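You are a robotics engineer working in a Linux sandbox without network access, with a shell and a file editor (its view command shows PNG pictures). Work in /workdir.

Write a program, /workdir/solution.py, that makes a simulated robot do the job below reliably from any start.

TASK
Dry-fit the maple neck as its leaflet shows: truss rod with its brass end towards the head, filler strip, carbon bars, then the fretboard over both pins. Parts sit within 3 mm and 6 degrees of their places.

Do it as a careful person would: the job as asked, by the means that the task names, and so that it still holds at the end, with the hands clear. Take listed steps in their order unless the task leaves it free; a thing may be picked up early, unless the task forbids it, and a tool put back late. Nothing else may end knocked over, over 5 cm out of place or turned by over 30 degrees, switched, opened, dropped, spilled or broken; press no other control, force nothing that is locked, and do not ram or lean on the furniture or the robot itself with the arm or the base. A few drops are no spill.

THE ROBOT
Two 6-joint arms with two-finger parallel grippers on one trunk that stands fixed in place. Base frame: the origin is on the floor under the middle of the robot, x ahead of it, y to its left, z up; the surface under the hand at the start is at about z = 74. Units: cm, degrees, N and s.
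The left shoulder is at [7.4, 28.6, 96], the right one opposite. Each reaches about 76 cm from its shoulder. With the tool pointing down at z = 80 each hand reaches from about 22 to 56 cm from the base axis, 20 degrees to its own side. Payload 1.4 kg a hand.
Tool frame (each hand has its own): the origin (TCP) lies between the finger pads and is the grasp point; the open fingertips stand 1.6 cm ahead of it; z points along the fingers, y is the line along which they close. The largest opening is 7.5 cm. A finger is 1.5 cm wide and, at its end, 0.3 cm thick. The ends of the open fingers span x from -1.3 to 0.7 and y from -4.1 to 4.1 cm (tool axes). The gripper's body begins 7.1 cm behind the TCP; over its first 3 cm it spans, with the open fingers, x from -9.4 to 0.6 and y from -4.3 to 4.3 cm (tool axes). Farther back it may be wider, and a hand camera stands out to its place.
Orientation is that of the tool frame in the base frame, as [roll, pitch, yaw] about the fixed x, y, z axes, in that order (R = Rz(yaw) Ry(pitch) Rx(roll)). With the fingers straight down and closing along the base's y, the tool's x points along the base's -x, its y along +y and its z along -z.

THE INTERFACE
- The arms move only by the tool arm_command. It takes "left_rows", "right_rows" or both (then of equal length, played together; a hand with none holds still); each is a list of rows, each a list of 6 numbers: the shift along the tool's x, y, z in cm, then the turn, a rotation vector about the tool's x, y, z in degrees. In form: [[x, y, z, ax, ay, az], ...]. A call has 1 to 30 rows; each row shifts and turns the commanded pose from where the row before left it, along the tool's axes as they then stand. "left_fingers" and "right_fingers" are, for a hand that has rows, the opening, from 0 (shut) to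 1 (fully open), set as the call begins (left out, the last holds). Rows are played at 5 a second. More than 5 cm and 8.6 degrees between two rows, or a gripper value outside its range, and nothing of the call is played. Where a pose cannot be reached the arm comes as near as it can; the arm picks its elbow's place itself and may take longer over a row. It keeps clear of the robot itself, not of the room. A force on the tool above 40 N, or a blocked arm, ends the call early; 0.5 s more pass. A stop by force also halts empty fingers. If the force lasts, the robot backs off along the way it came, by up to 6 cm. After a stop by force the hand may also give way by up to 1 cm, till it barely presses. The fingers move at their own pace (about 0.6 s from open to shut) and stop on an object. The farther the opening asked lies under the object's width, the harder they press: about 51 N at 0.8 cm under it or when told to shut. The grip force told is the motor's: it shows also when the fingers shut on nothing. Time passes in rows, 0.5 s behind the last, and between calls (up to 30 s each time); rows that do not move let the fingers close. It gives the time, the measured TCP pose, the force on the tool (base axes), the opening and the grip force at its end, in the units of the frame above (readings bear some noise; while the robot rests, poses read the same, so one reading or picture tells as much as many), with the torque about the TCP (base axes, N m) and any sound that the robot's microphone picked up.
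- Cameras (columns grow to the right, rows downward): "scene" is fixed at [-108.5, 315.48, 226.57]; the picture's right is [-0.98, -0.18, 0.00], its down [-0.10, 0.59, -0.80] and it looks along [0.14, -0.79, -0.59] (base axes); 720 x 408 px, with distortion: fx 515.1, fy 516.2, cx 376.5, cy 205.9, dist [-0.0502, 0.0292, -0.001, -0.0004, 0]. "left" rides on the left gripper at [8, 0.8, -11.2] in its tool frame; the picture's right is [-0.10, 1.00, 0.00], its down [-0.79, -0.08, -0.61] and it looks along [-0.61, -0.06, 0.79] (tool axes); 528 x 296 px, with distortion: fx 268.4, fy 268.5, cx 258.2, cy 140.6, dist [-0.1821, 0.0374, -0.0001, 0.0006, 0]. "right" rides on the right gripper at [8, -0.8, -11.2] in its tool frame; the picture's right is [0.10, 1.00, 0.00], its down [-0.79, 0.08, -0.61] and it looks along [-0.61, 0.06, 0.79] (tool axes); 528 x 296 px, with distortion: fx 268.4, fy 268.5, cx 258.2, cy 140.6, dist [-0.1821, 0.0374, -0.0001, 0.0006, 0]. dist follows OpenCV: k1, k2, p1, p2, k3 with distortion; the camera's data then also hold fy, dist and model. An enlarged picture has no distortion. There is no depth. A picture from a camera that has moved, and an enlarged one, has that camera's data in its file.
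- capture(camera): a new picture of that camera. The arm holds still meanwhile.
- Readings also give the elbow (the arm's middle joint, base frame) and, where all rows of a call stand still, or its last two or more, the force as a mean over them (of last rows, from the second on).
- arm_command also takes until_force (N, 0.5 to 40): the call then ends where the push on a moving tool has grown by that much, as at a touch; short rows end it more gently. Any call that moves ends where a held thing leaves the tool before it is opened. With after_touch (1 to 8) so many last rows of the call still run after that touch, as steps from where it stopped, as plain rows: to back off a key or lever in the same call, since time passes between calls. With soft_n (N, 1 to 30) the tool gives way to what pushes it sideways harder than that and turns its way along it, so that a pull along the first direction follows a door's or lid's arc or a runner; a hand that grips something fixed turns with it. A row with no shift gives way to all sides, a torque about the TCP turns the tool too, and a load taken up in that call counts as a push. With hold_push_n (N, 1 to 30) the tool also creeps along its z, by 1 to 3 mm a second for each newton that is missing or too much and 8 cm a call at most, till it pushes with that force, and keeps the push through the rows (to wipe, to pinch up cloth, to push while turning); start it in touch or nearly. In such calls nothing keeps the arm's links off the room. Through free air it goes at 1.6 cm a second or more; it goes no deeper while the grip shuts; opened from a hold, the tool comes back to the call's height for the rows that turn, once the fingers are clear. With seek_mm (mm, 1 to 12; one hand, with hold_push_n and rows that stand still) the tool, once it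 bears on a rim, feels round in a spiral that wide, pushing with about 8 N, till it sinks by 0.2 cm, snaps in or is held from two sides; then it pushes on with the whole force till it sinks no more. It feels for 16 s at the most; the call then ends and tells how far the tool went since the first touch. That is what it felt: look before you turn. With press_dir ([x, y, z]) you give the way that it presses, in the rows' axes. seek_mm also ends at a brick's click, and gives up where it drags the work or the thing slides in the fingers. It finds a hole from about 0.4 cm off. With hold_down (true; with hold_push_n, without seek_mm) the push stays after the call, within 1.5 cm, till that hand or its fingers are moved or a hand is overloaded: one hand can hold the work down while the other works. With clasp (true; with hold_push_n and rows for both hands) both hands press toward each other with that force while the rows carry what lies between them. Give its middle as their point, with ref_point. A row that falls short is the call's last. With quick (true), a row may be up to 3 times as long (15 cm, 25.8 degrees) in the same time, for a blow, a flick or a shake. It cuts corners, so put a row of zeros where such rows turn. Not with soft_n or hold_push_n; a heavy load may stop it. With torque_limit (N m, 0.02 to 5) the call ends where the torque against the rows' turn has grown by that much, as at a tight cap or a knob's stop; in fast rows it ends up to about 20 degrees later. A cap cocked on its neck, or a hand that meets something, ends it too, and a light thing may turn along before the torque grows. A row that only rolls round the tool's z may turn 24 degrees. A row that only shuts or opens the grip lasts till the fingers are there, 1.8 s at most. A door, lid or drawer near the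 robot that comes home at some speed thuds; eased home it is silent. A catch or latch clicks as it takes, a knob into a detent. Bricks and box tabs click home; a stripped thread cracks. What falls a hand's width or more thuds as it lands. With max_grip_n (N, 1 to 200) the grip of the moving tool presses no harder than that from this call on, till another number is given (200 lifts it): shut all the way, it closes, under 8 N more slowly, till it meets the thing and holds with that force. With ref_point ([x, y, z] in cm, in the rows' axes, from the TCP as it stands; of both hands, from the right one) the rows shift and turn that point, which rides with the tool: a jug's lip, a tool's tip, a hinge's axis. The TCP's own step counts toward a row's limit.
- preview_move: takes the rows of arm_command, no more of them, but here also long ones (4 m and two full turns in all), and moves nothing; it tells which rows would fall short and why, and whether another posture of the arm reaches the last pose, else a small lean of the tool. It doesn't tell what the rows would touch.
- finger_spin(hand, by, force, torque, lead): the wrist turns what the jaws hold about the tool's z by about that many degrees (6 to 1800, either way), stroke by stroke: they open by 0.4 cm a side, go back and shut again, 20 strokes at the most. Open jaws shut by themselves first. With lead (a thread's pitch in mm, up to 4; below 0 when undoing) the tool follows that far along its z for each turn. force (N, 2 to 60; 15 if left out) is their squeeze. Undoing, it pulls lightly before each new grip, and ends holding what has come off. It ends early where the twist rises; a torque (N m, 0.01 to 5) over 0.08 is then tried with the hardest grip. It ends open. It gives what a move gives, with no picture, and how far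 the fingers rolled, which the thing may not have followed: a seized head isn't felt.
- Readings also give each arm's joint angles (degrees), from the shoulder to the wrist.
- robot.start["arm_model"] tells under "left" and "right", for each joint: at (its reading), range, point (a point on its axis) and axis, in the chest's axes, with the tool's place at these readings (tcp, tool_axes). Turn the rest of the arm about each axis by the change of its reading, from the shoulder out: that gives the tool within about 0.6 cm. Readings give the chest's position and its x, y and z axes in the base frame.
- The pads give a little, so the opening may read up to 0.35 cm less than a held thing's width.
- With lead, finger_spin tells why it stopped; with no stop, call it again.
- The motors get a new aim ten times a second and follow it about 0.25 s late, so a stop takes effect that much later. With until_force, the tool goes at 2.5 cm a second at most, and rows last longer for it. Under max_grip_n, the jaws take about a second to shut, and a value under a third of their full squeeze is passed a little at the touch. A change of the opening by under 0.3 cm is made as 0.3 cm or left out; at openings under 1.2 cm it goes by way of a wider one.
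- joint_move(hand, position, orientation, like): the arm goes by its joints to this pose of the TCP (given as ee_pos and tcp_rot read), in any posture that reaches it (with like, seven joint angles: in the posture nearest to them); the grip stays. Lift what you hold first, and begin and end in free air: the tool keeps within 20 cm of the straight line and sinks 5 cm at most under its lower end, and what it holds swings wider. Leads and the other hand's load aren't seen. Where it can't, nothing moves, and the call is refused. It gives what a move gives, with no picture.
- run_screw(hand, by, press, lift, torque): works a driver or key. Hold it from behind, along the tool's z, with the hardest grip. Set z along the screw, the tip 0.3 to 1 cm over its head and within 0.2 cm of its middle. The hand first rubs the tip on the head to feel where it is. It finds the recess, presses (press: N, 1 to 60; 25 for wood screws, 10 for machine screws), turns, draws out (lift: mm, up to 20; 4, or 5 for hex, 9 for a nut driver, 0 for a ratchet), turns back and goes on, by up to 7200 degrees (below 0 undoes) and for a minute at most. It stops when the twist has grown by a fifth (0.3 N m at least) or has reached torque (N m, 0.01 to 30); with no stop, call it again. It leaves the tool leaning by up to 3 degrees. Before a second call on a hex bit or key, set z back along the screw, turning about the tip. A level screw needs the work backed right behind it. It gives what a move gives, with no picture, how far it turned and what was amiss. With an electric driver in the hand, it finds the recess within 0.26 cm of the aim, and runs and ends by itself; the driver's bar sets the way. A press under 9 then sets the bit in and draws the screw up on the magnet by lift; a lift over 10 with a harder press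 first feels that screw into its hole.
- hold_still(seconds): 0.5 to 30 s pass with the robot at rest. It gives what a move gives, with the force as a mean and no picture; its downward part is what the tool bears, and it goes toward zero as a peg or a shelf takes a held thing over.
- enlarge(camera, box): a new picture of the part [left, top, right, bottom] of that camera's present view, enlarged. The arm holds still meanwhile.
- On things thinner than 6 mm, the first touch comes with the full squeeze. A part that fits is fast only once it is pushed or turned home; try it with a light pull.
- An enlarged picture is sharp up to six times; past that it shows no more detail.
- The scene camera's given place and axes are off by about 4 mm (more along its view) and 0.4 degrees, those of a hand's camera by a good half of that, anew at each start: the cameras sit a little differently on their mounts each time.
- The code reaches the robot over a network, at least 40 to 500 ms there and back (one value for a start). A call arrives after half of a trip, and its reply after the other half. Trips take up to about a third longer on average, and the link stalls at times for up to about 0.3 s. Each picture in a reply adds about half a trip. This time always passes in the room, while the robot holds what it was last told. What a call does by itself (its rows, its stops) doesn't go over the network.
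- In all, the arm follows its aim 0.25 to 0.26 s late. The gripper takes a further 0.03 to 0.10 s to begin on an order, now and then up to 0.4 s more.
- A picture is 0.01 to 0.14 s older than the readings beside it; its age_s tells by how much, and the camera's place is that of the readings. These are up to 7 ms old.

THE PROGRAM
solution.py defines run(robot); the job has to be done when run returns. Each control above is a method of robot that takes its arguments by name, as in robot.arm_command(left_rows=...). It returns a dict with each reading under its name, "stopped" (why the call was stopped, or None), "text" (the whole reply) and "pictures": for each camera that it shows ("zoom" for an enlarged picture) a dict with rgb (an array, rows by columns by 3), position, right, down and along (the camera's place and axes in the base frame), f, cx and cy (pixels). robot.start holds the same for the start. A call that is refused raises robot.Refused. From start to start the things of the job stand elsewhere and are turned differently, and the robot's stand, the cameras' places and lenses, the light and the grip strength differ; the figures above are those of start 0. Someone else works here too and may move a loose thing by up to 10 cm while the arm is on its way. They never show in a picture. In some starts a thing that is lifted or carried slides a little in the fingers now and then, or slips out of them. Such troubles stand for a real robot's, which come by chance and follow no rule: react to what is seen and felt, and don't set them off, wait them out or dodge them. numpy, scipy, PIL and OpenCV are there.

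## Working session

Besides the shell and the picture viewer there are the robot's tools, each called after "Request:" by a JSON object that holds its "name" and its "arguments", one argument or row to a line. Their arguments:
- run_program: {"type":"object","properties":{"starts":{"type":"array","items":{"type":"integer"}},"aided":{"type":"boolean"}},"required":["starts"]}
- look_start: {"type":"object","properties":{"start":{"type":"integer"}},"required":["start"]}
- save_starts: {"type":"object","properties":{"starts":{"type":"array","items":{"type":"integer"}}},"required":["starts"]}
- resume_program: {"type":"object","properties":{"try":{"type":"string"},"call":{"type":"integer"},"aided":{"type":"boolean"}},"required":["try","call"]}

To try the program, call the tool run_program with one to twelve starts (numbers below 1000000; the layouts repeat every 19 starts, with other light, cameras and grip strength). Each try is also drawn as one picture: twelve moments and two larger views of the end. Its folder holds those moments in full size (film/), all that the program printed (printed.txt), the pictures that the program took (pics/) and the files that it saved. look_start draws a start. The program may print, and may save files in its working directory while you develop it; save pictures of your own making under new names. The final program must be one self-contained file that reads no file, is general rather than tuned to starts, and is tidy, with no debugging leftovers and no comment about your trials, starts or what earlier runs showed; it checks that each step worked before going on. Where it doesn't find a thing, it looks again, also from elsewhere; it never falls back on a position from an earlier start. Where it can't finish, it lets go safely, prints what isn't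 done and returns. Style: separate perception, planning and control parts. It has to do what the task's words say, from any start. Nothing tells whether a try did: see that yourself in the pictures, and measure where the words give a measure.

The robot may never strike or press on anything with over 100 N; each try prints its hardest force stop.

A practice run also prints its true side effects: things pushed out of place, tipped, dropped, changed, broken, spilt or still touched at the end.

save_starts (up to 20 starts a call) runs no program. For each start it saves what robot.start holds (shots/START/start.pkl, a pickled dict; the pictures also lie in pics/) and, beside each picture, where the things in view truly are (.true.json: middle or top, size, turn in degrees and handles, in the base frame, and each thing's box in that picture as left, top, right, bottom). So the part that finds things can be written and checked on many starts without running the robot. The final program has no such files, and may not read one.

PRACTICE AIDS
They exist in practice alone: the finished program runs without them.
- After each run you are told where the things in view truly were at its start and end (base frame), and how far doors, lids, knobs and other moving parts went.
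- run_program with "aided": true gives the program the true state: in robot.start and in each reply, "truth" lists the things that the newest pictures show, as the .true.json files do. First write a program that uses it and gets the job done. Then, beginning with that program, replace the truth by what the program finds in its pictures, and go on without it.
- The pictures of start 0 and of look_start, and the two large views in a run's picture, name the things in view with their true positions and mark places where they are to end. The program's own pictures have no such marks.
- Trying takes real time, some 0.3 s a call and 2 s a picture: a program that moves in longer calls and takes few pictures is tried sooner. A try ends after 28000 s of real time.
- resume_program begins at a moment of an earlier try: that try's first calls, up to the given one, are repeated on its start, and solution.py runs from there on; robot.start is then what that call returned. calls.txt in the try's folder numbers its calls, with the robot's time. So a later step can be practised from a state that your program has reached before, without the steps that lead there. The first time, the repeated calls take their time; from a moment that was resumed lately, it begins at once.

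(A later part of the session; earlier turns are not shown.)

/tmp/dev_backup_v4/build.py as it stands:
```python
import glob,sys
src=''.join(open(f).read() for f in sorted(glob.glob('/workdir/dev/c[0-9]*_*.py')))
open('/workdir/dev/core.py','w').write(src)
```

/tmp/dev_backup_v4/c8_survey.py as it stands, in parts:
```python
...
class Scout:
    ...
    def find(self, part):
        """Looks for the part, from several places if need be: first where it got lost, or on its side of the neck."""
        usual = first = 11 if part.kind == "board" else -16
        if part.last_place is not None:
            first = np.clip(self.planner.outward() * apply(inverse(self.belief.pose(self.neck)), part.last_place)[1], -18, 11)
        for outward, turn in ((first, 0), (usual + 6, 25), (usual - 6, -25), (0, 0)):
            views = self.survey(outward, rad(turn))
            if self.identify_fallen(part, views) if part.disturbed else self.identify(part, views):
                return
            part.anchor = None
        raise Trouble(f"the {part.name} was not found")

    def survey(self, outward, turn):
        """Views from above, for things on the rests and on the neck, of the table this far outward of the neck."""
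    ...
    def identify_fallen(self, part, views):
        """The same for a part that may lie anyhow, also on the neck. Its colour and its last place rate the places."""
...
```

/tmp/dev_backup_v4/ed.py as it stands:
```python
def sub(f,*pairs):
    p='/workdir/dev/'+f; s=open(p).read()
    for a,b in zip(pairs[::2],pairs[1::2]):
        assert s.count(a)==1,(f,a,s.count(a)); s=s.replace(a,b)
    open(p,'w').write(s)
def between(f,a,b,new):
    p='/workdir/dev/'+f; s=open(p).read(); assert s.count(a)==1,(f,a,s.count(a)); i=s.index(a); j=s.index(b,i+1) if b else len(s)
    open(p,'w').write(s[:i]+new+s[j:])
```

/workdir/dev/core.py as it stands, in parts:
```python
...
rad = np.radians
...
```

```bash
cd /workdir; cat dev/c4_belief.py
```

```text
# ======================================================================================
# Perception 2: one estimate (a Kalman filter) of the arms' errors and the things' poses
# ======================================================================================

# What a picture shows of a thing: nothing; long edges, but no end where one should be; long edges only; an end too.
ABSENT, ENDLESS, SIDES, WHOLE = range(4)


class Body:
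    """A rigid thing. Its pose is anchor, in its holder's tool axes or the base's, changed by a twist of the state."""

    def __init__(self, name, kind, shapes, size=(0, 0, 0), seat=(0, 0, 0), depth=0.0, balance=0.0):
        self.name, self.kind, self.size = name, kind, size
        self.shapes = shapes               # upright, and overturned if that makes a difference
        self.set_overturned(False)
        self.seat = np.array(seat, float)  # where its origin belongs, in the neck's axes
        self.depth = depth                 # how far the fingertips reach down its sides
        self.balance = balance             # the x of its centre of mass
        self.anchor, self.holder, self.slot = None, None, None
        self.fitted = False
        self.disturbed = False             # something has gone wrong with it, so it may lie anyhow
        self.last_place = None             # where it was when it got lost
        self.source = None                 # the pose of its holder's tool as that took it up from where it lay

    def set_overturned(self, overturned):
        """An overturned board lies face down, a strip on its side. Shape, size and frame then go by the upper face."""
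        self.overturned, self.shape = overturned, self.shapes[int(overturned)]
        self.length, self.width, self.height = self.size
        if overturned and self.kind != "board":
            self.width, self.height = self.height, self.width

    def axis(self, count=15):
        return np.linspace(-0.5, 0.5, count)[:, None] * self.length * X_AXIS

    def end_patch(self, end, span):
        """Points round one end of the body, and so far along it."""
        return np.array([(end * (self.length / 2 - x), y, 0) for x in np.linspace(-2.5, span, 8) for y in (-3.2, 3.2)])


class ArmState:
    """What the robot reports of one arm, and where its errors lie in the state."""

    SIZE = 30

    def __init__(self, start, hand, first):
        self.hand, self.chain = hand, Chain(start, hand)
        self.offsets, self.sag, self.play, self.slack, self.mount = (
            slice(k, k + 6) for k in range(first, first + self.SIZE, 6))
        self.side = np.zeros(6)  # the way that each joint last turned
        self.read(start)
        self.picture = self.lens = Picture(start["pictures"][hand])
        self.told_mount = inverse(self.told) @ self.picture.told_pose
        self.tips = Body("fingertips", "fingertips", [fingertip_shape()])
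        self.tips.anchor, self.tips.holder = np.eye(4), hand

    def read(self, reply):
        turn = Rotation.from_euler("xyz", reply[self.hand + "_tcp_rot"], degrees=True).as_matrix()
        self.told = frame(reply[self.hand + "_ee_pos"], turn)
        self.motors = rad(reply[self.hand + "_joint angles"])[Chain.MOVING]
        self.gap = reply[self.hand + "_finger_gap"]


class Belief:
    OFFSET = rad([2.0, 1.5, 1.5, 3.0, 3.0, 3.0])        # joint zero errors
    SAG = rad([0.0, 0.17, 0.1, 0.3, 0.5, 0.0])          # bending for each N m of weight
    SAG_DOUBT = rad([0.01, 0.15, 0.2, 0.5, 1.0, 0.3])
    SLACK = rad([0.2, 0, 0, 0, 0.03, 0.03])             # how far a link stays behind its motor
    SLACK_DOUBT = rad([0.08, 0.01, 0.01, 0.01, 0.08, 0.08])
    PLAY = rad([0.13, 0.08, 0.1, 0.15, 0.15, 0.18])     # the part that changes from move to move
    MOUNT = np.r_[0.2, 0.2, 0.3, rad([0.3] * 3)]

    def __init__(self, start, bodies):
        self.arms = {hand: ArmState(start, hand, ArmState.SIZE * k) for k, hand in enumerate(HANDS)}
        self.bodies = bodies
        for k, body in enumerate(bodies):
            body.slot = slice(2 * ArmState.SIZE + 6 * k, 2 * ArmState.SIZE + 6 * k + 6)
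        self.state = np.zeros(bodies[-1].slot.stop)
        self.spread = np.eye(len(self.state))
        for arm in self.arms.values():
            self.state[arm.sag], self.state[arm.slack] = self.SAG, self.SLACK
            for slot, doubt in ((arm.offsets, self.OFFSET), (arm.sag, self.SAG_DOUBT), (arm.play, self.PLAY),
                                (arm.slack, self.SLACK_DOUBT), (arm.mount, self.MOUNT)):
                self.spread[slot, slot] = np.diag(doubt ** 2)

    def saved(self):
        return self.state.copy(), self.spread.copy()

    def restore(self, saved):
        self.state, self.spread = (values.copy() for values in saved)

    # ---- the arms

    def read(self, reply):
        for arm in self.arms.values():
            before = arm.motors
            arm.read(reply)
            self.shake(arm.hand, np.exp(-np.abs(arm.motors - before).max() / rad(3)))

    def shake(self, hand, kept, scale=1):
        """Keeps only this share of what is known of the arm's play."""
        play = self.arms[hand].play
        self.state[play] *= kept
        self.spread[play] *= kept
        self.spread[:, play] *= kept
        self.spread[play, play] += np.diag((1 - kept ** 2) * (scale * self.PLAY) ** 2)

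    def joints(self, hand):
        """The arm's posture: the motors' readings without the slack."""
        arm = self.arms[hand]
        return arm.motors - self.state[arm.slack] * arm.side

    def true_joints(self, hand, joints=None):
        arm = self.arms[hand]
        joints = self.joints(hand) if joints is None else joints
        return joints + self.state[arm.offsets] + self.state[arm.play] + self.state[arm.sag] * arm.chain.weight_torques(joints)

    def tool(self, hand):
        arm = self.arms[hand]
        true, read = arm.chain.forward(np.array([self.true_joints(hand), arm.motors]))
        return true @ inverse(read) @ arm.told

    def mount(self, hand):
        arm = self.arms[hand]
        return arm.told_mount @ frame(*self.state[arm.mount].reshape(2, 3))

    def camera(self, hand):
        return self.tool(hand) @ self.mount(hand)

    def tool_rates(self, hand):
        """The twist of the tool, about the base's origin, for each entry of the state."""
        arm = self.arms[hand]
        rates, twists = np.zeros((6, len(self.state))), arm.chain.twists(self.true_joints(hand))
        rates[:, arm.offsets] = rates[:, arm.play] = twists
        rates[:, arm.sag] = twists * arm.chain.weight_torques(arm.motors)
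        rates[:, arm.slack] = -twists * arm.side
        return rates

    # ---- the things

    def local(self, body):
        return body.anchor @ frame(*self.state[body.slot].reshape(2, 3)) if body.slot else body.anchor

    def pose(self, body):
        return self.tool(body.holder) @ self.local(body) if body.holder else self.local(body)

    def body_rates(self, body):
        rates = self.tool_rates(body.holder) if body.holder else np.zeros((6, len(self.state)))
        if body.slot:
            rates[:, body.slot] += adjoint(self.pose(body))
        return rates

    def held(self, hand):
        return [body for body in self.bodies if body.holder == hand]

    def thickness(self, hand):
        """How thick a thing the fingers hold; the pads give a little."""
        return self.arms[hand].gap + 0.12

    def feel(self, hand, body):
        """The fingers' opening tells whether a strip in them is upright or on its side."""
        if body.kind in ("rod", "bar") and abs(self.thickness(hand) - body.height) < 0.06:
            body.set_overturned(not body.overturned)
            self.loosen(body, (0, 0, 0.15, 0, 0, 0))

    def in_fingers(self, hand, body):
        return self.thickness(hand) > 0.95 * body.width - 0.18

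    def put(self, body, pose, doubt):
        """Forgets what was known of the body; it is now thought to lie at pose."""
        body.anchor, body.holder = pose, None
        self.state[body.slot] = self.spread[body.slot] = self.spread[:, body.slot] = 0
        self.loosen(body, doubt)

    def forget(self, body):
        if body.anchor is not None:
            body.last_place = self.pose(body)[:3, 3]
        body.anchor, body.holder, body.fitted, body.disturbed = None, None, False, True
        body.set_overturned(False)

    def reframe(self, body, change):
        """The body has not moved, but its frame has by this change."""
        rates = np.eye(len(self.state))
        rates[body.slot, body.slot] = adjoint(inverse(change))
        self.spread = rates @ self.spread @ rates.T
        body.anchor, self.state[body.slot] = self.local(body) @ change, 0

    def loosen(self, body, doubt):
        """The body may have moved by about so many cm along and degrees round its own axes. A held strip cannot roll."""
        free = (1, 1, 1, body.holder is None or body.kind == "board", 1, 1)
        self.spread[body.slot, body.slot] += np.diag((np.r_[doubt[:3], rad(doubt[3:])] * free) ** 2 + 1e-10)

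    def hand_over(self, body, holder):
        """From now on the body moves with this hand, or (None) stays where it is."""
        pose, rates = self.pose(body), self.body_rates(body)
        change = np.eye(len(self.state))
        change[body.slot] = adjoint(inverse(pose)) @ (rates - self.tool_rates(holder) if holder else rates)
        self.spread = change @ self.spread @ change.T
        body.anchor, body.holder = inverse(self.tool(holder)) @ pose if holder else pose, holder
        self.state[body.slot] = 0

    def learn(self, rates, surprise, doubt):
        """Takes in a measurement that is linear in the state."""
        gain = self.spread @ rates.T @ np.linalg.inv(rates @ self.spread @ rates.T + np.diag(np.square(doubt)))
        self.state = self.state + gain @ surprise
        self.spread = self.spread - gain @ rates @ self.spread

    # ---- pictures

    def take(self, hand, data):
        arm = self.arms[hand]
        arm.picture = Picture(data)
        arm.told = arm.picture.told_pose @ inverse(arm.told_mount)
        return arm.picture

    def recall(self, hand, pictures):
        """Goes through pictures that the hand took since the last move, making each its last picture."""
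        for picture in filter(None, pictures):
            self.arms[hand].picture = picture
            yield

    def hider(self, hand, bodies=()):
        """A test of which points, in the axes of this hand's camera, are covered by the robot or by these things."""
        camera = self.camera(hand)
        solids = [(self.pose(body), solid, 0.03) for body in bodies for solid in body.shape.solids]
        solids.append((np.eye(4), BEAM, 0.5))
        for arm in self.arms.values():
            tool, margin = self.tool(arm.hand), 0.15 if arm.hand == hand else 0.4
            solids.append((tool, GRIPPER_BODY, margin))
            solids += [(tool @ frame(side * arm.gap / 2 * Y_AXIS), solid, margin)
                       for side in FINGERS for solid in FINGERS[side]]
        solids = [(inverse(pose) @ camera, solid, margin) for pose, solid, margin in solids]

        balls = np.concatenate([arm.chain.balls(self.true_joints(arm.hand))[:Chain.LINK_BALLS + 5 * (arm.hand != hand)]
                                for arm in self.arms.values()])
        centres = apply(inverse(camera), balls[:, :3])

        def hidden(points):
            nearest = np.clip(unit(points) @ centres.T, 0, np.linalg.norm(points, axis=1, keepdims=True))
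            by_arms = ((centres ** 2).sum(axis=1) - 2 * nearest * (unit(points) @ centres.T) + nearest ** 2 < balls[:, 3] ** 2)
            by_solids = [solid.blocks(pose[:3, 3], apply(pose, points), margin) for pose, solid, margin in solids]
            return by_arms.any(axis=1) | np.any(by_solids, axis=0)
        return hidden

    def relative(self, hand, body):
        """The body's pose in the camera's axes, and its twist there for each entry of the state."""
        pose, camera = self.pose(body), self.camera(hand)
        rates = self.body_rates(body) - self.tool_rates(hand)
        rates[:, self.arms[hand].mount] -= adjoint(camera)
        return inverse(camera) @ pose, adjoint(inverse(pose)) @ rates

    def match(self, hand, body, slide=0.0):
        """Seeks the body's edges in the hand's last picture, as far out as it is in doubt."""
        pose, rates = self.relative(hand, body)
        spread = rates @ self.spread @ rates.T + np.diag([slide ** 2, 0, 0, 0, 0, 0]) + 1e-9 * np.eye(6)
        others = [other for other in self.bodies if other is not body and other.anchor is not None and not other.fitted]
        hidden = self.hider(hand, others) if body.slot else lambda points: np.zeros(len(points), bool)
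        return fit_shape(self.arms[hand].picture, body.shape, pose, spread, hidden)[1]

    def absorb(self, hand, body, samples):
        """Corrects the estimate by matched edges."""
        before = self.state
        for round_ in range(5):
            pose, rates = self.relative(hand, body)
            miss = samples.found - samples.offsets_at(pose)
            weights = samples.weights / (1 + (miss / (2 * samples.error)) ** 2) if round_ > 1 else samples.weights
            moves = samples.rates_at(pose)
            information = samples.information(weights, moves)
            wanted = moves.T @ (weights * samples.share / samples.error ** 2 * miss)
            gain = self.spread @ rates.T @ np.linalg.inv(np.eye(6) + information @ rates @ self.spread @ rates.T)
            self.state = before + gain @ (wanted + information @ rates @ (self.state - before))
        self.spread = self.spread - gain @ information @ rates @ self.spread
        self.spread = (self.spread + self.spread.T) / 2
        # A large correction spoils the linear picture of what has been measured before; that counts as more play.
        jolt = max(np.abs(self.state - before)[arm.offsets].max() for arm in self.arms.values())
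        for arm in self.arms.values():
            self.spread[arm.play, arm.play] += (0.15 * jolt) ** 2 * np.eye(6)

    def observe(self, hand, body, enough):
        """Fits the body in the hand's last picture, and tells what of it is there; None if it is out of view."""
        samples = self.match(hand, body)
        if samples is None:
            return None
        if samples.quality < enough:
            return ABSENT
        if body.kind != "neck" and samples.end_quality < 0.7:
            slid = self.match(hand, body, 1.0)
            if slid is not None and slid.quality >= enough and slid.end_quality > max(0.55, samples.end_quality + 0.2):
                self.loosen(body, (1.0, 0, 0, 0, 0, 0))
                samples = slid
        if samples.end_quality < 0.5:
            samples.weights = samples.weights * samples.long
        self.absorb(hand, body, samples)
        return SIDES if np.isnan(samples.end_quality) else WHOLE if samples.end_quality >= 0.5 else ENDLESS
```

```bash
cd /workdir; sed -n 120,247p dev/c5_find.py; cat dev/xs.py | head -60; ls /tmp/ds | wc -l
```

```text
def bar_pattern(red, green, blue):
    """Black, or grey where it mirrors the light, and not the shaded side of something coloured."""
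    colour = cv2.dilate(np.maximum(red - green - 0.5, blue - red - 0.45), np.ones((5, 1)))
    return np.minimum(np.maximum(ridge(-green) / 0.25, ridge(blue - green) / 0.09), -colour / 0.08)


def board_pattern(red, green, blue):
    tint = (red + blue) / 2 - green
    inside = np.minimum(aside(tint, 8), aside(tint, -8))
    return np.minimum(inside - np.maximum(aside(tint, 16), aside(tint, -16)) + 0.04, inside - 0.12) / 0.12


def fallen_board_pattern(red, green, blue):
    """It may lean, or be half hidden, and so look narrow."""
    return cv2.blur(cv2.erode(likeness("board", red, green, blue), np.ones((5, 1))), (1, 9)) / 0.6


def candidates(view, kind, ahead=X_AXIS):
    """The poses at which a thing of this kind may lie, the likeliest first. It points ahead unless it shows otherwise."""
    pattern, length, count, least = {
        "neck": (neck_pattern, 37.2, 2, 0.15), "rod": (rod_pattern, 38.1, 2, 0.4), "filler": (filler_pattern, 40.6, 3, 0.4),
        "bar": (bar_pattern, 37.0, 6, 0.4), "board": (board_pattern, NECK_LENGTH, 2, 0.35),
        "fallen board": (fallen_board_pattern, NECK_LENGTH, 1, 0.35)}[kind]
    poses = [pose if pose[:3, 0] @ ahead > 0 else reversed_pose(pose)
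             for score, pose in view.sweep(pattern, length, count) if score > least]
    patch = np.array([(x, y, 0) for x in (-0.3, 0, 0.3) for y in (-0.3, 0, 0.3)])

    def brass(pose):
        return np.sort(view.colours_at(pose, 2 * patch + (NUT_X - SLEEVE_X) * X_AXIS) @ YELLOWER)[-3:].mean()

    def dots(pose):
        return np.mean([view.colours_at(pose, patch + (*dot, 0))[:, 2].max() for dot in DOTS])

    if kind == "rod":
        poses = [reversed_pose(pose) if brass(reversed_pose(pose)) > brass(pose) + 0.2 else pose for pose in poses]
        return [pose @ frame(-SLEEVE_X * X_AXIS) for pose in poses]
    if kind == "board":
        return [max(pose, reversed_pose(pose), key=dots) for pose in poses]
    return poses


# ======================================================================================
# Perception 4: how a fallen part lies
# ======================================================================================

class CrossSection:
    """Votes of pictures from several sides on a long part's roll, z and y at one place along it.

    Places in the section are complex numbers, y + z j, in the axes of a level pose on the table.
    """

    CELL, ROLLS = 0.04, rad(np.arange(-90, 90, 5))

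    def __init__(self, part, pose):
        self.kind, self.pose = part.kind, pose
        half = 2.2 + part.width / 2
        self.places = np.arange(-half, half, self.CELL) + 1j * np.arange(-0.5, 6, self.CELL)[:, None]
        corners = np.array([1, 1, -1, -1]) * part.width / 2 + np.array([1j, -1j, -1j, 1j]) * part.height / 2
        self.corners = np.outer(np.exp(1j * self.ROLLS), corners)
        self.votes = np.tile(np.float32(-0.1 * self.places.real ** 2), (len(self.ROLLS), 1, 1))

    def points(self, places, x=0.0):
        return apply(self.pose, np.stack(np.broadcast_arrays(x, places.real, places.imag), axis=-1))

    def at(self, layer, shift):
        """The layer's values this far from each place."""
        warp = np.c_[np.eye(2), (shift.real / self.CELL, shift.imag / self.CELL)]
        return cv2.warpAffine(np.float32(layer), warp, layer.shape[::-1], flags=cv2.INTER_LINEAR | cv2.WARP_INVERSE_MAP)

    def keep_out_of(self, solids, pose):
        """Rules out the places at which the part would reach into the table, or into these solids at this pose."""
        points = apply(inverse(pose), self.points(self.places))
        gap = np.min([self.places.imag, *(solid.distance(points) for solid in solids)], axis=0)
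        for votes, corners in zip(self.votes, self.corners):
            votes -= 10 * np.clip(-0.1 - np.min([self.at(gap, corner) for corner in corners], axis=0), 0, 1)

    def add(self, picture, camera, hidden, table):
        """A picture votes for edges at the part's corners, for its colour between them, and for other colours beyond."""
        eye = complex(*(inverse(self.pose) @ camera)[1:3, 3])
        ahead, across = 2j - eye, np.arange(-7, 7, 0.02)
        lines = self.points(2j + 1j * ahead / abs(ahead) * across, np.linspace(-2, 2, 15)[:, None])
        pixels = picture.project(apply(inverse(camera), lines))
        colours = np.log(np.median(picture.colours(pixels), axis=0) + 10) - table
        step = np.linalg.norm(np.roll(colours, 3, axis=0) - np.roll(colours, -3, axis=0), axis=1)
        peaks = (step >= cv2.dilate(step, np.ones((9, 1))).ravel()) * step ** 2 / (step ** 2 + 0.2 ** 2)
        edges = np.minimum(np.convolve(peaks, np.exp(-0.5 * (np.arange(-12, 13) / 4) ** 2), "same"), 1)

        rays = (self.places - eye) / ahead
        lines = np.minimum(np.searchsorted(across, rays.imag / rays.real * abs(ahead)), len(across) - 1)
        coarse = apply(inverse(camera), self.points(self.places[2::4, 2::4] + 0.25j))
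        covered = cv2.resize(np.float32(hidden(coarse.reshape(-1, 3)).reshape(coarse.shape[:2])), lines.shape[::-1])
        seen = picture.contains(pixels, 3).all(axis=0)[lines] & (covered < 0.5)
        edges, like = ((values[lines] - 0.4) * seen for values in (edges, likeness(self.kind, *colours.T)))
        for votes, corners in zip(self.votes, self.corners):
            sighted = corners / ahead * abs(ahead)
            first, last, nearest = sighted.imag.argmin(), sighted.imag.argmax(), sighted.real.argmin()
            beyond = 0.16 * np.exp(1j * np.angle(corners[last] - corners[first]))
            votes += self.at(edges, corners[first]) + self.at(edges, corners[last])
            votes += sum(self.at(like, place) for place in np.linspace(corners[first], corners[last], 11)[1:-1]) / 6
            votes -= 0.4 * (self.at(like, corners[first] - beyond) + self.at(like, corners[last] + beyond))
            if np.abs(sighted[[first, last]].imag - sighted[nearest].imag).min() > 0.1:
                votes += np.maximum(self.at(edges, corners[nearest]), 0)

    def joined(self, section):
        """The pose of the part's middle that this section and a like one farther along agree on best; None if on none."""
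        rows, columns = round(2.2 / self.CELL), round(1 / self.CELL)  # how far apart the two places may be
        window = np.ones((2 * rows + 1, 2 * columns + 1), np.uint8)
        askew = 2 * (np.abs(self.ROLLS) > rad(50)) if self.kind == "board" else np.minimum(np.abs(np.sin(2 * self.ROLLS)), 0.5) * 4.4
        votes = self.votes + [cv2.dilate(layer, window) for layer in section.votes] - askew[:, None, None]
        say('   votes', votes.max())
        if votes.max() < 5.2:
            return None
        roll, *cell = np.unravel_index(votes.argmax(), votes.shape)
        apart = (self.places - self.places[tuple(cell)]) / self.CELL
        partner = np.where((np.abs(apart.real) < columns + 0.5) & (np.abs(apart.imag) < rows + 0.5), section.votes[roll], -np.inf)
        near, far = self.points(self.places[tuple(cell)]), section.points(self.places.flat[partner.argmax()])
        x, y, z = unit(far - near)
        say('   section', round(np.degrees(self.ROLLS[roll])), near, far, round(float(votes.max()), 1))
        return frame((near + far) / 2, Rotation.from_euler("xyz", (self.ROLLS[roll], -np.arcsin(z), np.arctan2(y, x))).as_matrix())


def attitudes(part, middle):
    """The ways in which the part may lie with its cross-section like this: whether overturned, and its middle's pose."""
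    if part.kind == "board":
        return list(itertools.product((False, True), (middle, reversed_pose(middle))))
    roll = roll_of(middle)
    on_side = abs(roll) > rad(45 if part.kind == "filler" else 65)
    return [(on_side and part.kind != "filler", middle @ frame(turn=on_side * -np.sign(roll) * np.pi / 2 * X_AXIS))]
from ds import *
SIZE={'rod':(43.3,.62,.95),'filler':(40.6,.6,.6),'bar':(37,.5,.95),'board':(46,5.25,.6)}
NECKS=np.array([(44,0,-90),(38.2,-31.1,-135),(49,-10,-90),(49,-5,-90),(38.2,17,-45),(45.2,17,-45),(54,-10,-90),(54,0,-90),(44,-15,-90),(49,0,-90),(44,-10,-90),(44,-5,-90)])
def truth_pose(d):
    N=d['neck']; n=NECKS[np.argmin(np.hypot(*(NECKS[:,:2]-N[:2,3]).T))]; T=frame((*n[:2],77.4),rad(n[2])*Z_AXIS)
    return N@inverse(T)@frame(d['truth']['centre'],rad(d['truth']['yaw'])*Z_AXIS)

TINTS = {"rod": (-0.3, 0.66, 0.42), "filler": (0.68, -0.12, 0.12), "bar": (0.19, 0.16, 0.1), "board": (0.48, 0.04, 0.1)}
def tone(kind, red, green, blue):
    r,b,w=TINTS[kind]
    return np.exp(-0.5*(np.hypot(red-green-r,blue-green-b)/w)**4)
def table_colour(p):
    lg=np.log(p.rgb[::4,::4]+10).reshape(-1,3); g=(lg[:,1]>lg[:,0]-.02)&(lg@[.5,-1,.5]<-.1); return np.median(lg[g],axis=0)
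import os
W=eval(os.environ.get('W','{}'))
class CrossSection:
    """Votes of pictures on how a long part lies at one place along it: for each roll, z and y of its middle."""

    CELL, ROLLS = 0.04, rad(np.arange(-90, 90, 5))

    def __init__(self, part, pose, width):
        self.kind, self.pose = part.kind, pose
        self.places = np.arange(-3 - part.width / 2, 3 + part.width / 2, self.CELL) + 1j * np.arange(-0.5, 6.5, self.CELL)[:, None]
        self.corners = np.outer(np.exp(1j * self.ROLLS), np.array([1, 1, -1, -1]) * width + np.array([1j, -1j, -1j, 1j]) * part.height) / 2
        self.votes = np.zeros((len(self.ROLLS), *self.places.shape), np.float32)

    def points(self, places, x=0.0):
        return apply(self.pose, np.stack(np.broadcast_arrays(x, places.real, places.imag), axis=-1))

    def at(self, layer, shift):
        warp = np.c_[np.eye(2), (shift.real / self.CELL, shift.imag / self.CELL)]
        return cv2.warpAffine(layer, warp, layer.shape[::-1], flags=cv2.INTER_LINEAR | cv2.WARP_INVERSE_MAP)

    def add(self, picture, camera, hidden, table):
        eye = complex(*(inverse(self.pose) @ camera)[1:3, 3]) ; ahead = 2j - eye
        across = np.arange(-7, 7, 0.02)
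        x = np.linspace(-W.get('len',2), W.get('len',2), 15)[:, None]
        pixels = picture.project(apply(inverse(camera), self.points(2j + 1j * ahead / abs(ahead) * across, x)))
        colours = np.log(np.median(picture.colours(pixels), axis=0) + 10) - table
        seen = picture.contains(pixels, 3).all(axis=0)
        step = np.linalg.norm(np.roll(colours, 3, axis=0) - np.roll(colours, -3, axis=0), axis=1)
        peak = step >= cv2.dilate(step, np.ones((9, 1))).ravel()
        edges = np.convolve(peak * step ** 2 / (step ** 2 + W.get('st',.3) ** 2), np.exp(-0.5 * (np.arange(-12, 13) / W.get('sg',3.5)) ** 2), "same").clip(0, 1)
        tones = tone(self.kind, *colours.T)*W.get('x',1)
        ray = (self.places - eye) / ahead
        column = np.clip(np.rint((ray.imag / ray.real * abs(ahead) - across[0]) / 0.02).astype(int), 0, len(across) - 1)
        coarse = self.places[2::4, 2::4] + 0.25j
        covered = hidden(apply(inverse(camera), self.points(coarse)).reshape(-1, 3)).reshape(coarse.shape)
        known = seen[column] & (cv2.resize(covered.astype(np.float32), self.places.shape[::-1]) < 0.5)
        edges, tones = (np.float32((values[column] - 0.4) * known) for values in (edges, tones))
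        self.dbg.append((edges, tones))
        for votes, corners in zip(self.votes, self.corners):
            seen_as = corners / ahead
            first, last, nearest = corners[[seen_as.imag.argmin(), seen_as.imag.argmax(), seen_as.real.argmin()]]
            votes += W.get('ed',1)*(self.at(edges, first) + self.at(edges, last))
            if min(abs(((nearest - side) / ahead).imag) for side in (first, last)) * abs(ahead) > 0.1:
                votes += W.get('inner',0.5) * np.maximum(self.at(edges, nearest), 0)
            inside = np.linspace(first, last, 11)[1:-1]
            votes += W.get('in',1.5) * np.mean([self.at(tones, place) for place in inside], axis=0)
            beyond = 0.16 * (last - first) / abs(last - first)
40
```

```bash
cd /workdir/dev; PYTHONPATH=. python3 - <<'EOF'
from ed import *
sub('c8_survey.py','''            views = self.survey(outward, rad(turn))
            if self.identify_fallen(part, views) if part.disturbed else self.identify(part, views):
                return
            part.anchor = None
''','''            views = self.survey(outward, rad(turn))
            for identify in [self.identify] * (part.last_place is None) + [self.identify_fallen] * part.disturbed:
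                if identify(part, views):
                    return
                part.anchor = None
''')
EOF
cd ..; python3 dev/build.py; cat dev/c6_plan.py
```

```text
# ======================================================================================
# Planning: postures, routes, viewpoints and grips
# ======================================================================================

SPARES = (2.2, 1.4, 0.8)  # the fingers come down on a part so much wider than it is; less where room is short
PASS_GAP = 8.0            # a hand that takes a part over or gives it up stands off this far
HOOK_GAP = 0.6            # shut fingers that are to pull on an edge come down this far behind it


def other(hand):
    return HANDS[hand == "left"]


def grid(*ranges):
    return [values.ravel() for values in np.meshgrid(*ranges, indexing="ij")]


class Planner:
    def __init__(self, belief, neck):
        self.belief, self.neck = belief, neck
        self.guard_gap = 2.7  # the robot stops an arm whose spheres come about this near the other's
        self.trunk_guard = -1.8  # or so near the trunk; the spheres are generous
        self.failed = {hand: [] for hand in HANDS}  # the postures of grips that did not work

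    # ---- postures

    def posture(self, hand, tool):
        """The posture at which the tool truly has this pose; NaN where it is out of reach."""
        chain = self.belief.arms[hand].chain
        joints = true = chain.inverse(tool)
        for _ in range(2):
            joints = joints + true - self.belief.true_joints(hand, joints)
        usable = (chain.room(joints).min(axis=-1) > 0) & (true[..., 2] > chain.low[2] - rad(5))
        return np.where(usable[..., None], joints, np.nan)

    def strain(self, hand, joints):
        """A cost that rises near the joints' limits and near the trunk; infinite for postures that cannot be used."""
        chain = self.belief.arms[hand].chain
        gap = np.nan_to_num(self.trunk_gap(chain.balls(joints)), nan=self.trunk_guard)
        cost = np.exp(-chain.room(joints) / rad([8, 8, 7, 5, 8, 5])) @ [1, 1, 6, 1, 1, 1] + np.exp(-gap)
        return np.where(gap > self.trunk_guard, cost, np.inf)

    def parked(self, hand):
        return self.posture(hand, frame((28, 28 if hand == "left" else -28, 97), pointing_down(0)))

    def out_of_the_way(self, hand, others):
        """Postures high up at the arm's own side, the best first, that leave room for the other arm at any of its."""
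        x, y, z, facing, lean = grid((18, 23, 28), (22, 28, 34, 40), (97, 103), rad([-30, 0, 30]), rad([0, 25]))
        joints = self.posture(hand, pose_of(pointing_down(facing, lean), np.c_[x, y if hand == "left" else -y, z]))
        joints = joints[np.isfinite(self.strain(hand, joints))]
        joints = joints[self.room_gap(self.balls(hand, joints)) > 0]
        cost = self.strain(hand, joints) + 3 * np.exp(-self.arm_gap(hand, joints, others) / 2)
        return joints[np.argsort(cost + np.abs(joints - self.parked(hand)).max(axis=1))]

    def small_step(self, hand, points, shift, tolerance, wrist_only=False):
        """Joint turns that shift a held part's end (x, y, z) and its middle (y, z), given in the neck's axes.

        Each turn errs by a share of itself. The shoulder and the elbow also stick and jump, most when they turn back,
        so they take part only where the other joints alone would do worse. The part's roll is left nearly free.
        """
        arm = self.belief.arms[hand]
        twists, axes = arm.chain.twists(self.belief.true_joints(hand)), self.belief.pose(self.neck)[:3, :3].T
        at_end, at_middle = (axes @ (twists[:3] - skew(point) @ twists[3:]) for point in points)
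        rates = np.r_[at_end, at_middle[1:], axes[:1] @ twists[3:]] / np.r_[tolerance, rad(2.5)][:, None]
        wanted, effect = np.r_[np.divide(shift, tolerance), np.zeros(7)], np.linalg.norm(rates, axis=0)
        options = []
        for sticky in ([(0, 0)] if wrist_only else itertools.product((0, 1), repeat=2)):
            system = np.r_[rates * np.r_[1, sticky, 1, 1, 1], np.diag(0.08 * effect)]
            turns = np.linalg.lstsq(system, wanted, rcond=None)[0]
            jumps = (effect * rad(np.where(turns * arm.side < 0, 0.3, 0.15)))[1:3] * sticky
            options.append((np.sum((system @ turns - wanted) ** 2) + jumps @ jumps, turns))
        return min(options, key=lambda option: option[0])[1]

    # ---- room

    def balls(self, hand, joints=None):
        """Spheres round the arm and what it holds."""
        chain, true = self.belief.arms[hand].chain, self.belief.true_joints(hand, joints)
        balls = [chain.balls(true)]
        for body in self.belief.held(hand):
            centres = apply(chain.forward(true) @ self.belief.local(body), body.axis())
            balls.append(np.concatenate([centres, np.full_like(centres[..., :1], 1 + body.width / 2)], axis=-1))
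        return np.concatenate(balls, axis=-2)

    def arm_gap(self, hand, joints, others, count=None):
        """The spare room between this arm at each posture and the other arm (its first count spheres) at any of its.

        It has to be there both truly and by the readings, which the robot's own guard goes by.
        """
        read, others_read = self.belief.arms[hand].chain.balls(joints), self.belief.arms[other(hand)].chain.balls(others)
        read[..., :9, 3] += 1.4  # the arms' links count as thicker there
        others_read[..., :9, 3] += 1.4
        return np.minimum(clearance(self.balls(hand, joints), self.balls(other(hand), others)[..., :count, :]) - 0.7,
                          clearance(read, others_read) - self.guard_gap)

    @staticmethod
    def own_gap(balls):
        """How far a held part stays from the links of its own arm."""
        apart = balls[..., Chain.BALLS:, None, :3] - balls[..., None, :Chain.LINK_BALLS, :3]
        return np.linalg.norm(apart, axis=-1).min(axis=(-2, -1), initial=np.inf) - 6

    @staticmethod
    def trunk_gap(balls):
        return np.min([solid.distance(balls[..., 8:, :3]) - balls[..., 8:, 3] for solid in TRUNK], axis=(0, -1))

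    def outward(self):
        """The sign of the neck's y on the side away from the robot."""
        return -np.sign(inverse(self.belief.pose(self.neck))[1, 3])

    def room_gap(self, balls):
        """How far the spheres stay above the things, and short of the leaflet and of the room beyond the head."""
        if self.neck.anchor is None:
            return (balls[..., 2] - balls[..., 3]).min(axis=-1) - TABLE_Z - 10
        x, y, z = np.moveaxis(apply(inverse(self.belief.pose(self.neck)), balls[..., 6:, :3]), -1, 0)
        return (np.minimum(np.minimum(z - 3.5, 14 - self.outward() * y), 39 - x) - balls[..., 6:, 3]).min(axis=-1)

    def hand_gap(self, tools, opening):
        """How far the fingers and the camera stay from the neck and its jig at these tool poses. They may graze the table."""
        outline = [np.linspace(*solid.corners.reshape(2, 4, 3), 3).reshape(-1, 3) + side * opening / 2 * Y_AXIS
                   for side in FINGERS for solid in FINGERS[side]]
        points = apply(inverse(self.belief.pose(self.neck)) @ tools, np.concatenate([*outline, HAND_CAMERA.corners]))
        gaps = [points[..., 2] + NECK_HEIGHT + 0.25, *(solid.distance(points) for solid in self.neck.shape.solids)]
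        return np.min(gaps, axis=(0, -1), initial=np.inf)

    def tightness(self, part, tools):
        """A cost for the lack of room round the part at these tool poses, and how much wider than it to open there."""
        gaps = np.array([self.hand_gap(tools, part.width + spare) for spare in SPARES])
        costs = np.where(gaps > 0.02, 4 * np.exp(-np.abs(gaps) / 0.12), np.inf) + np.array([[0], [1], [2.5]])
        return costs.min(axis=0), np.take(SPARES, costs.argmin(axis=0))

    def route(self, hand, goal):
        """Postures that lead to the goal clear of the other arm, the trunk and the room; None if there are none."""
        here, chain = self.belief.joints(hand), self.belief.arms[hand].chain
        tools = chain.forward(self.belief.true_joints(hand, np.array([here, goal])))
        ups = list(self.posture(hand, frame((-4, 0, 6)) @ tools))
        ways = [[], ups[:1], ups[1:], ups]
        if self.belief.held(hand):  # a long part turns round high up, in the open
            places = apply(self.belief.pose(self.neck), [(x, self.outward() * y, 16) for y in (-8, -4, -12) for x in (0, -8, 8)])
            ways += [list(self.posture(hand, pose_of(tools[:, :3, :3], place))) for place in places]
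        else:
            ways += [[self.parked(hand)], [ups[0], self.parked(hand), ups[1]]]
        for way in ways:
            way = np.array([here, *way, goal])
            if np.isnan(way).any():
                continue
            joints = np.linspace(way[:-1], way[1:], 14, axis=1).reshape(-1, 6)
            balls, arm_gaps = self.balls(hand, joints), self.arm_gap(hand, joints, self.belief.joints(other(hand)))
            gaps = np.array([self.trunk_gap(balls), self.trunk_gap(chain.balls(joints)), self.room_gap(balls), self.own_gap(balls)])
            if (arm_gaps.min() > min(0, arm_gaps[0] - 0.3)
                    and (gaps.min(axis=1) > np.minimum(0, np.minimum(gaps[:, 0], gaps[:, -1]) - 0.7)).all()):
                return list(way[1:])
        return None

    # ---- viewpoints

    def viewpoints(self, hand, targets, bearings, others, distance, elevation):
        """Postures, the best first, whose camera sees the first two targets, and if possible the others.

        They stay in sight at any of the other arm's postures.
        """
        far, high, around, aside, tilt = grid(distance * np.array([1, 1.15, 1.35, 1.6, 1.9]), rad(np.arange(25, 76, 10)),
                                              rad(np.arange(0, 360, 15)), rad([-24, -12, 0, 12, 24]), rad([14, 19, 24]))
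        off = np.abs((around[:, None] - bearings + np.pi) % (2 * np.pi) - np.pi).min(axis=1)
        cost = 2 * (far / distance - 1) + np.abs(high - rad(elevation)) / rad(30) + (off / rad(50)) ** 2 + np.abs(aside)
        eyes = targets[0] + far[:, None] * np.c_[np.cos(high) * np.cos(around), np.cos(high) * np.sin(around), np.sin(high)]
        turns = pointing_down(around + np.pi + aside, np.arctan(np.cos(aside) / np.tan(high)) - tilt)
        mount, lens = self.belief.mount(hand), self.belief.arms[hand].lens
        tools = pose_of(turns, eyes - turns @ mount[:3, 3])
        pixels = lens.project(apply(inverse(tools @ mount), targets))
        past_fingers = pixels[..., 1] < lens.project(apply(inverse(mount), (TIP_X[1], 0, TIP_Z)))[1]
        unseen = ~(lens.contains(pixels, 14) & past_fingers).T
        joints = self.posture(hand, tools)
        cost += self.strain(hand, joints) + np.abs(np.nan_to_num(joints) - self.belief.joints(hand)).max(axis=1) / 8
        cost[unseen[:2].any(axis=0)] = np.inf
        best = np.argsort(cost)[:min(np.isfinite(cost).sum(), 1500)]
        avoid = self.balls(other(hand), others)[..., :Chain.BALLS, :]
        sights = [np.linspace(eyes[best], target, 10, axis=1)[:, :-1] for target in targets]
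        blocked = np.array([clearance(np.dstack([sight, 0 * sight[..., :1]]), avoid) < -1 for sight in sights])
        blocked |= unseen[:, best] | [BEAM.blocks(target, eyes[best], 1) for target in targets]
        wood, to_neck = self.neck.shape.solids[0], inverse(self.belief.pose(self.neck))
        blocked |= [wood.blocks(target, apply(to_neck, eyes[best]), 0) & (wood.distance(target) > 0.1)
                    for target in apply(to_neck, targets)]
        gap = self.arm_gap(hand, joints[best], others)
        cost = cost[best] + 0.5 * blocked.sum(axis=0) + np.exp(1 - gap)
        good = (self.room_gap(self.balls(hand, joints[best])) > 0) & (gap > 1) & ~blocked[0]
        return joints[best[good]][np.argsort(cost[good])]

    # ---- grips

    @staticmethod
    def grips(part, x, facing, lean, roll, depth):
        """Tool poses in the part's frame, at which the higher fingertip reaches this deep below the part's top."""
        turns = pointing_down(facing, lean, roll)
        tip = turns @ [np.mean(TIP_X), 0, TIP_Z]
        corner = np.abs(turns[:, 2, 0]) * np.ptp(TIP_X) / 2
        tip_z = corner - depth - part.width / 2 * np.abs(np.tan(roll))
        pad = tip - turns[:, :, 2] * ((tip_z + part.depth / 2) / turns[:, 2, 2])[:, None]
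        return pose_of(turns, np.c_[x - pad[:, 0], -pad[:, 1], tip_z - tip[:, 2]])

    @staticmethod
    def righting(part, pose):
        """How a strip that leans far over is to turn about its lowest edge, in its own frame, as the pads close on it."""
        roll = roll_of(pose)
        edge = np.array([0, -np.sign(roll) * part.width / 2, -part.height])
        return turned_about(edge, rotation((np.clip(roll, -rad(25), rad(25)) - roll) * X_AXIS))

    def seat_cost(self, part, hand, grips):
        """How hard it is for the hand to set the part on its seat with each of these grips; over 8 if it cannot."""
        seat = self.belief.pose(self.neck) @ frame((*part.seat[:2], 0))
        joints = self.posture(hand, np.array([seat, raised(seat, 5)]) @ grips[:, None])
        # An arm that reaches along the neck has the least fine control over a part's place along it.
        along = unit((seat[:3, 3] - self.belief.arms[hand].chain.points[0]) * [1, 1, 0]) @ seat[:3, 0]
        cost = along ** 4 + np.minimum(self.strain(hand, joints), 10).sum(axis=1) / 2
        return cost + 3 * np.exp(np.fmin(rad(35) - joints[:, 0, 2], 0) / rad(12))  # fine steps need a bent elbow

    def reaches_seat(self, part):
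        seat = self.belief.pose(self.neck) @ frame((*part.seat[:2], 0.5))
        return not np.isnan(self.posture(part.holder, seat @ inverse(self.belief.local(part)))).any()

    def choose_grip(self, part, pose):
        """The cost, hand and grip that take the part at this pose with most ease, and can set it on its seat if any can.

        The board may lie beyond the reach of a square grip, so askew ones count too, at a price. They go as deep as
        the table allows, and serve only to bring it nearer. An overturned part is taken off its middle, which leaves
        room for the other hand.
        """
        wide = part.kind == "board"
        shifts, yaws, rolls = ((np.arange(-6, 7, 2), np.arange(-9, 10, 3), np.arange(-10, 11, 2.5)) if wide
                               else (np.arange(-10, 11, 2), [0], [-6, 0, 6]))
        facing, lean, shift, yaw, roll = grid((0, np.pi), rad(np.arange(-25, 41, 5)), shifts, rad(yaws), rad(rolls))
        askew = wide & ((roll != 0) | (yaw != 0))  # a strip just rolls along with the pads
        depth = np.where(askew, 0.9, part.depth)
        grips = self.grips(part, part.balance + shift, facing + yaw, lean, roll, depth)
        tips = apply(pose @ grips, [(x, side * (part.width / 2 + 0.7), TIP_Z) for x in TIP_X for side in (-1, 1)])
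        too_deep = wide * np.maximum(TABLE_Z + 0.15 - 0.3 * abs(roll_of(pose)) - tips[..., 2].min(axis=1), 0)
        grips[:, 2, 3] += too_deep
        lack = np.maximum(part.depth - depth + too_deep, 0)
        price = (lean / rad(35)) ** 2 + 2 * askew + np.where(lack < 0.25, 8 * lack, np.inf)
        price += np.abs(yaw) / rad(2.5) + np.abs(roll) / rad(4) + (roll / rad(7)) ** 4 / 3
        if part.overturned:
            price += np.abs(shift * np.cos(facing) + (4 if wide else 8)) / 2 + np.maximum(-lean - rad(10), 0) / rad(5)
        else:
            price += np.abs(shift) / 1.5 if wide else np.abs(shift) / 5 + np.maximum(np.abs(shift) - 4, 0) * 0.8
        best = (np.inf, None, None)
        for hand in HANDS:
            joints = self.posture(hand, pose @ grips)
            cost = price + self.strain(hand, joints) + np.fmax(rad(40) - joints[:, 2], 0) / rad(2.5)
            for tried in self.failed[hand]:
                cost += 1.5 * np.exp(-np.linalg.norm(joints - tried, axis=1) / rad(20))
            chosen = np.argsort(cost)[:min(np.isfinite(cost).sum(), 600)]
            cost[chosen] += self.tightness(part, pose @ grips[chosen])[0]
            chosen = chosen[np.argsort(cost[chosen])[:min(np.isfinite(cost[chosen]).sum(), 150)]]
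            if len(chosen):
                cost = cost[chosen] + np.minimum(self.strain(hand, self.posture(hand, raised(pose, 3) @ grips[chosen])), 3) / 2
                cost += (self.seat_cost(part, other(hand), grips[~askew]).min() if part.overturned
                         else self.seat_cost(part, hand, grips[chosen]))
                best = min(best, (cost.min(), hand, grips[chosen[cost.argmin()]]), key=lambda item: item[0])
        return best

    def choose_pass(self, part):
        """How the other hand can take a held part over in the air, upright.

        Gives the holder's posture, the change from the part's frame to its upright one, and the new grip in that.
        """
        giver, taker, held = part.holder, other(part.holder), inverse(self.belief.local(part))
        angles = [0] if not part.overturned else [180] if part.kind == "board" else [-90, 90]
        facing, lean, shift, angle = grid((0, np.pi), rad(np.arange(-10, 41, 10)), np.arange(-8, 9, 2), rad(angles))
        changes = pose_of(rotation(np.outer(angle, X_AXIS)), -part.height / 2 * Z_AXIS) @ frame(part.size[2] / 2 * Z_AXIS)
        grips = self.grips(part, part.balance + shift, facing, lean, 0 * lean, part.depth)
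        hands = [np.concatenate([apply(tools, Chain.HAND_BALLS[:, :3]), np.tile(Chain.HAND_BALLS[:, 3:], (len(tools), 1, 1))], -1)
                 for tools in (changes @ grips, held[None])]
        spare = clearance(*hands) - self.guard_gap
        price = np.abs(shift) / 3 + (lean / rad(45)) ** 2 + self.seat_cost(part, taker, grips) / 2 + 2 * np.exp(-spare)
        chosen = np.argsort(price)[:24]

        x, y, z, yaw, roll = grid((32, 38, 44), np.arange(-21, 22, 7), (88, 94), rad(np.arange(0, 360, 15)), rad(np.arange(-120, 121, 20)))
        poses = pose_of(rotation(np.outer(yaw, Z_AXIS)) @ rotation(np.outer(roll, X_AXIS)), np.c_[x, y, z])
        holds = self.posture(giver, poses[:, None] @ np.array([held, raised(held, PASS_GAP)]))
        cost, balls = self.strain(giver, holds).sum(axis=1), self.balls(giver, holds[:, 0])
        usable = (cost < 4) & (np.min([self.room_gap(balls), self.trunk_gap(balls), self.own_gap(balls)], axis=0) > 0)
        poses, holds, cost = poses[usable], holds[usable, 0], cost[usable]
        takes = self.posture(taker, poses[:, None] @ (changes @ grips)[chosen])
        cost = cost[:, None] + price[chosen] + np.exp(1 - self.belief.arms[taker].chain.room(takes) / rad(10)).sum(axis=-1)

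        options = []
        for place, k in zip(*np.unravel_index(np.argsort(cost, axis=None)[:3000], cost.shape)):
            if len(options) >= 100:
                break
            change, grip = changes[chosen[k]], grips[chosen[k]]
            way = self.posture(taker, poses[place] @ change @ np.array([grip, raised(grip, PASS_GAP)]))
            if np.isfinite(self.strain(taker, way)).all() and self.room_gap(self.balls(taker, way)).min() > 0:
                gap = min(self.arm_gap(taker, way[0], holds[place], Chain.BALLS), self.arm_gap(taker, way[1], holds[place]) + 1)
                options += [(cost[place, k] + 3 * np.exp(-gap), holds[place], change, grip)] if gap > 0.8 else []
        say('pass options', len(options), usable.sum(), spare[chosen], min([option[0] for option in options], default=None))
        return min(options, key=lambda option: option[0])[1:] if options else None

    def choose_swing(self, board):
        """Where to pull on the board's far edge, and its pose afterwards, if that makes it easier to take.

        Pulled on one side, it swings about its rest's support on the other, till its end is close to the jig.
        """
        pose = self.belief.pose(board)
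        cost, swing = self.choose_grip(board, pose)[0] - 0.5, (None, None)
        if cost < 2.5 or np.abs(apply(pose, PINS)[:, 2] - board.height - TABLE_Z - REST_HEIGHT).max() > 0.35:
            return swing
        far = -np.sign(inverse(pose)[1, 3])
        for side in (-1, 1):
            swung = pose @ turned_about(-side * SUPPORT_X * X_AXIS, rotation(np.outer(rad(np.arange(1, 17)), -0.5 * side * far * Z_AXIS)))
            ends = apply(inverse(self.belief.pose(self.neck)) @ swung, [(20 * side, -far * (2.63 - 0.28 * side), 0)])[:, 0]
            for new_pose in swung[np.abs(ends[:, 1]) > JIG_HALF_WIDTH + 0.1][-1:]:
                new_cost = self.choose_grip(board, new_pose)[0]
                if new_cost < cost:
                    cost, swing = new_cost, ((9 * side, far * (2.63 - 0.13 * side)), new_pose)
        return swing

    def choose_hook(self, board, point):
        """The hand, and the pose in the board's frame, at which the shut fingers stand just behind this point of its edge."""
        facing, yaw, lean, roll = grid((0, np.pi), rad(np.arange(-30, 31, 10)), rad(np.arange(-30, 31, 6)), rad(np.arange(-40, 41, 4)))
        turns, far = pointing_down(facing + yaw, lean, roll), np.sign(point[1])
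        ends = np.array([FINGERS[side][0].corners.reshape(2, 4, 3) for side in FINGERS])
        outline = np.linspace(ends[:, 0], ends[:, 1], 12).reshape(-1, 3) @ np.swapaxes(turns, 1, 2)
        height = -0.9 - outline[..., 2].min(axis=1)
        inner = np.where(outline[..., 2] + height[:, None] < 0, far * outline[..., 1], np.inf).min(axis=1)
        hooks = pose_of(turns, np.c_[point[0] - TIP_Z * turns[:, 0, 2], point[1] + far * (HOOK_GAP - inner), height])
        bulk = np.r_[FINGERS[1][-1].corners, FINGERS[-1][-1].corners, GRIPPER_BODY.corners, HAND_CAMERA.corners]
        price = (lean / rad(30)) ** 2 + (roll / rad(22)) ** 2 + (yaw / rad(30)) ** 2
        price[apply(hooks, bulk)[..., 2].min(axis=1) < 1] = np.inf
        return self.cheapest(board, hooks, price)

    def choose_touch(self, place, asides):
        """The hand, and its pose in the neck's frame, that bring the fingertips to this place, or so far to one side of it.

        They close across the neck. The hand that belongs to that end of the neck is preferred.
        """
        neck, (x, y, z) = self.belief.pose(self.neck), place
        facing, lean, aside = grid((0, np.pi), rad(np.arange(-20, 46, 5)), asides)
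        touches = pose_of(np.eye(3), np.outer(y + aside, Y_AXIS)) @ self.grips(self.neck, x, facing, lean, 0 * lean, -z)
        fitness = np.array([[np.sign(x) * self.belief.arms[hand].chain.points[0] @ neck[:3, 0] / 30] for hand in HANDS])
        return self.cheapest(self.neck, touches, (lean / rad(35)) ** 2 - fitness)

    def choose_drag(self, strip, aside):
        """The hand, and the pose in the strip's frame, at which the shut fingertips are just over it, a little to this side."""
        pose = self.belief.pose(strip)
        facing, lean, roll, shift = grid((0, np.pi), rad(np.arange(-20, 31, 10)), rad(np.arange(-24, 25, 6)), (-6, -3, 0, 3, 6))
        touches = self.grips(strip, strip.balance + shift, facing, lean, roll, -0.3)
        touches[:, 1, 3] += 0.1 * aside @ pose[:3, 1]
        gap = self.hand_gap(raised(pose, -0.3) @ touches, 0)
        price = (lean / rad(25)) ** 2 + (roll / rad(15)) ** 2 + np.abs(shift) / 6 + 3 * np.exp(-gap / 0.12)
        return self.cheapest(strip, touches, price)

    def cheapest(self, body, tools, price):
        """The hand, and the one of these tool poses in the body's frame, with the least price and strain."""
        costs = price + np.array([self.strain(hand, self.posture(hand, self.belief.pose(body) @ tools)) for hand in HANDS])
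        hand, index = np.unravel_index(costs.argmin(), costs.shape)
        return (HANDS[hand], tools[index]) if np.isfinite(costs.min()) else (None, None)

    def over(self, hand, tool, height):
        """A posture about this far over a tool pose, drawn in toward the shoulder if the arm would be too straight."""
        inward, shifts = unit((self.belief.arms[hand].chain.points[0] - tool[:3, 3]) * [1, 1, 0]), np.arange(0, 3, 0.1)
        joints = self.posture(hand, pose_of(np.eye(3), height * Z_AXIS + shifts[:, None] * inward) @ tool)
        return joints[np.argmax(joints[:, 2] > np.where(shifts < 0.2 * height - 0.3, rad(42), 0))]
```

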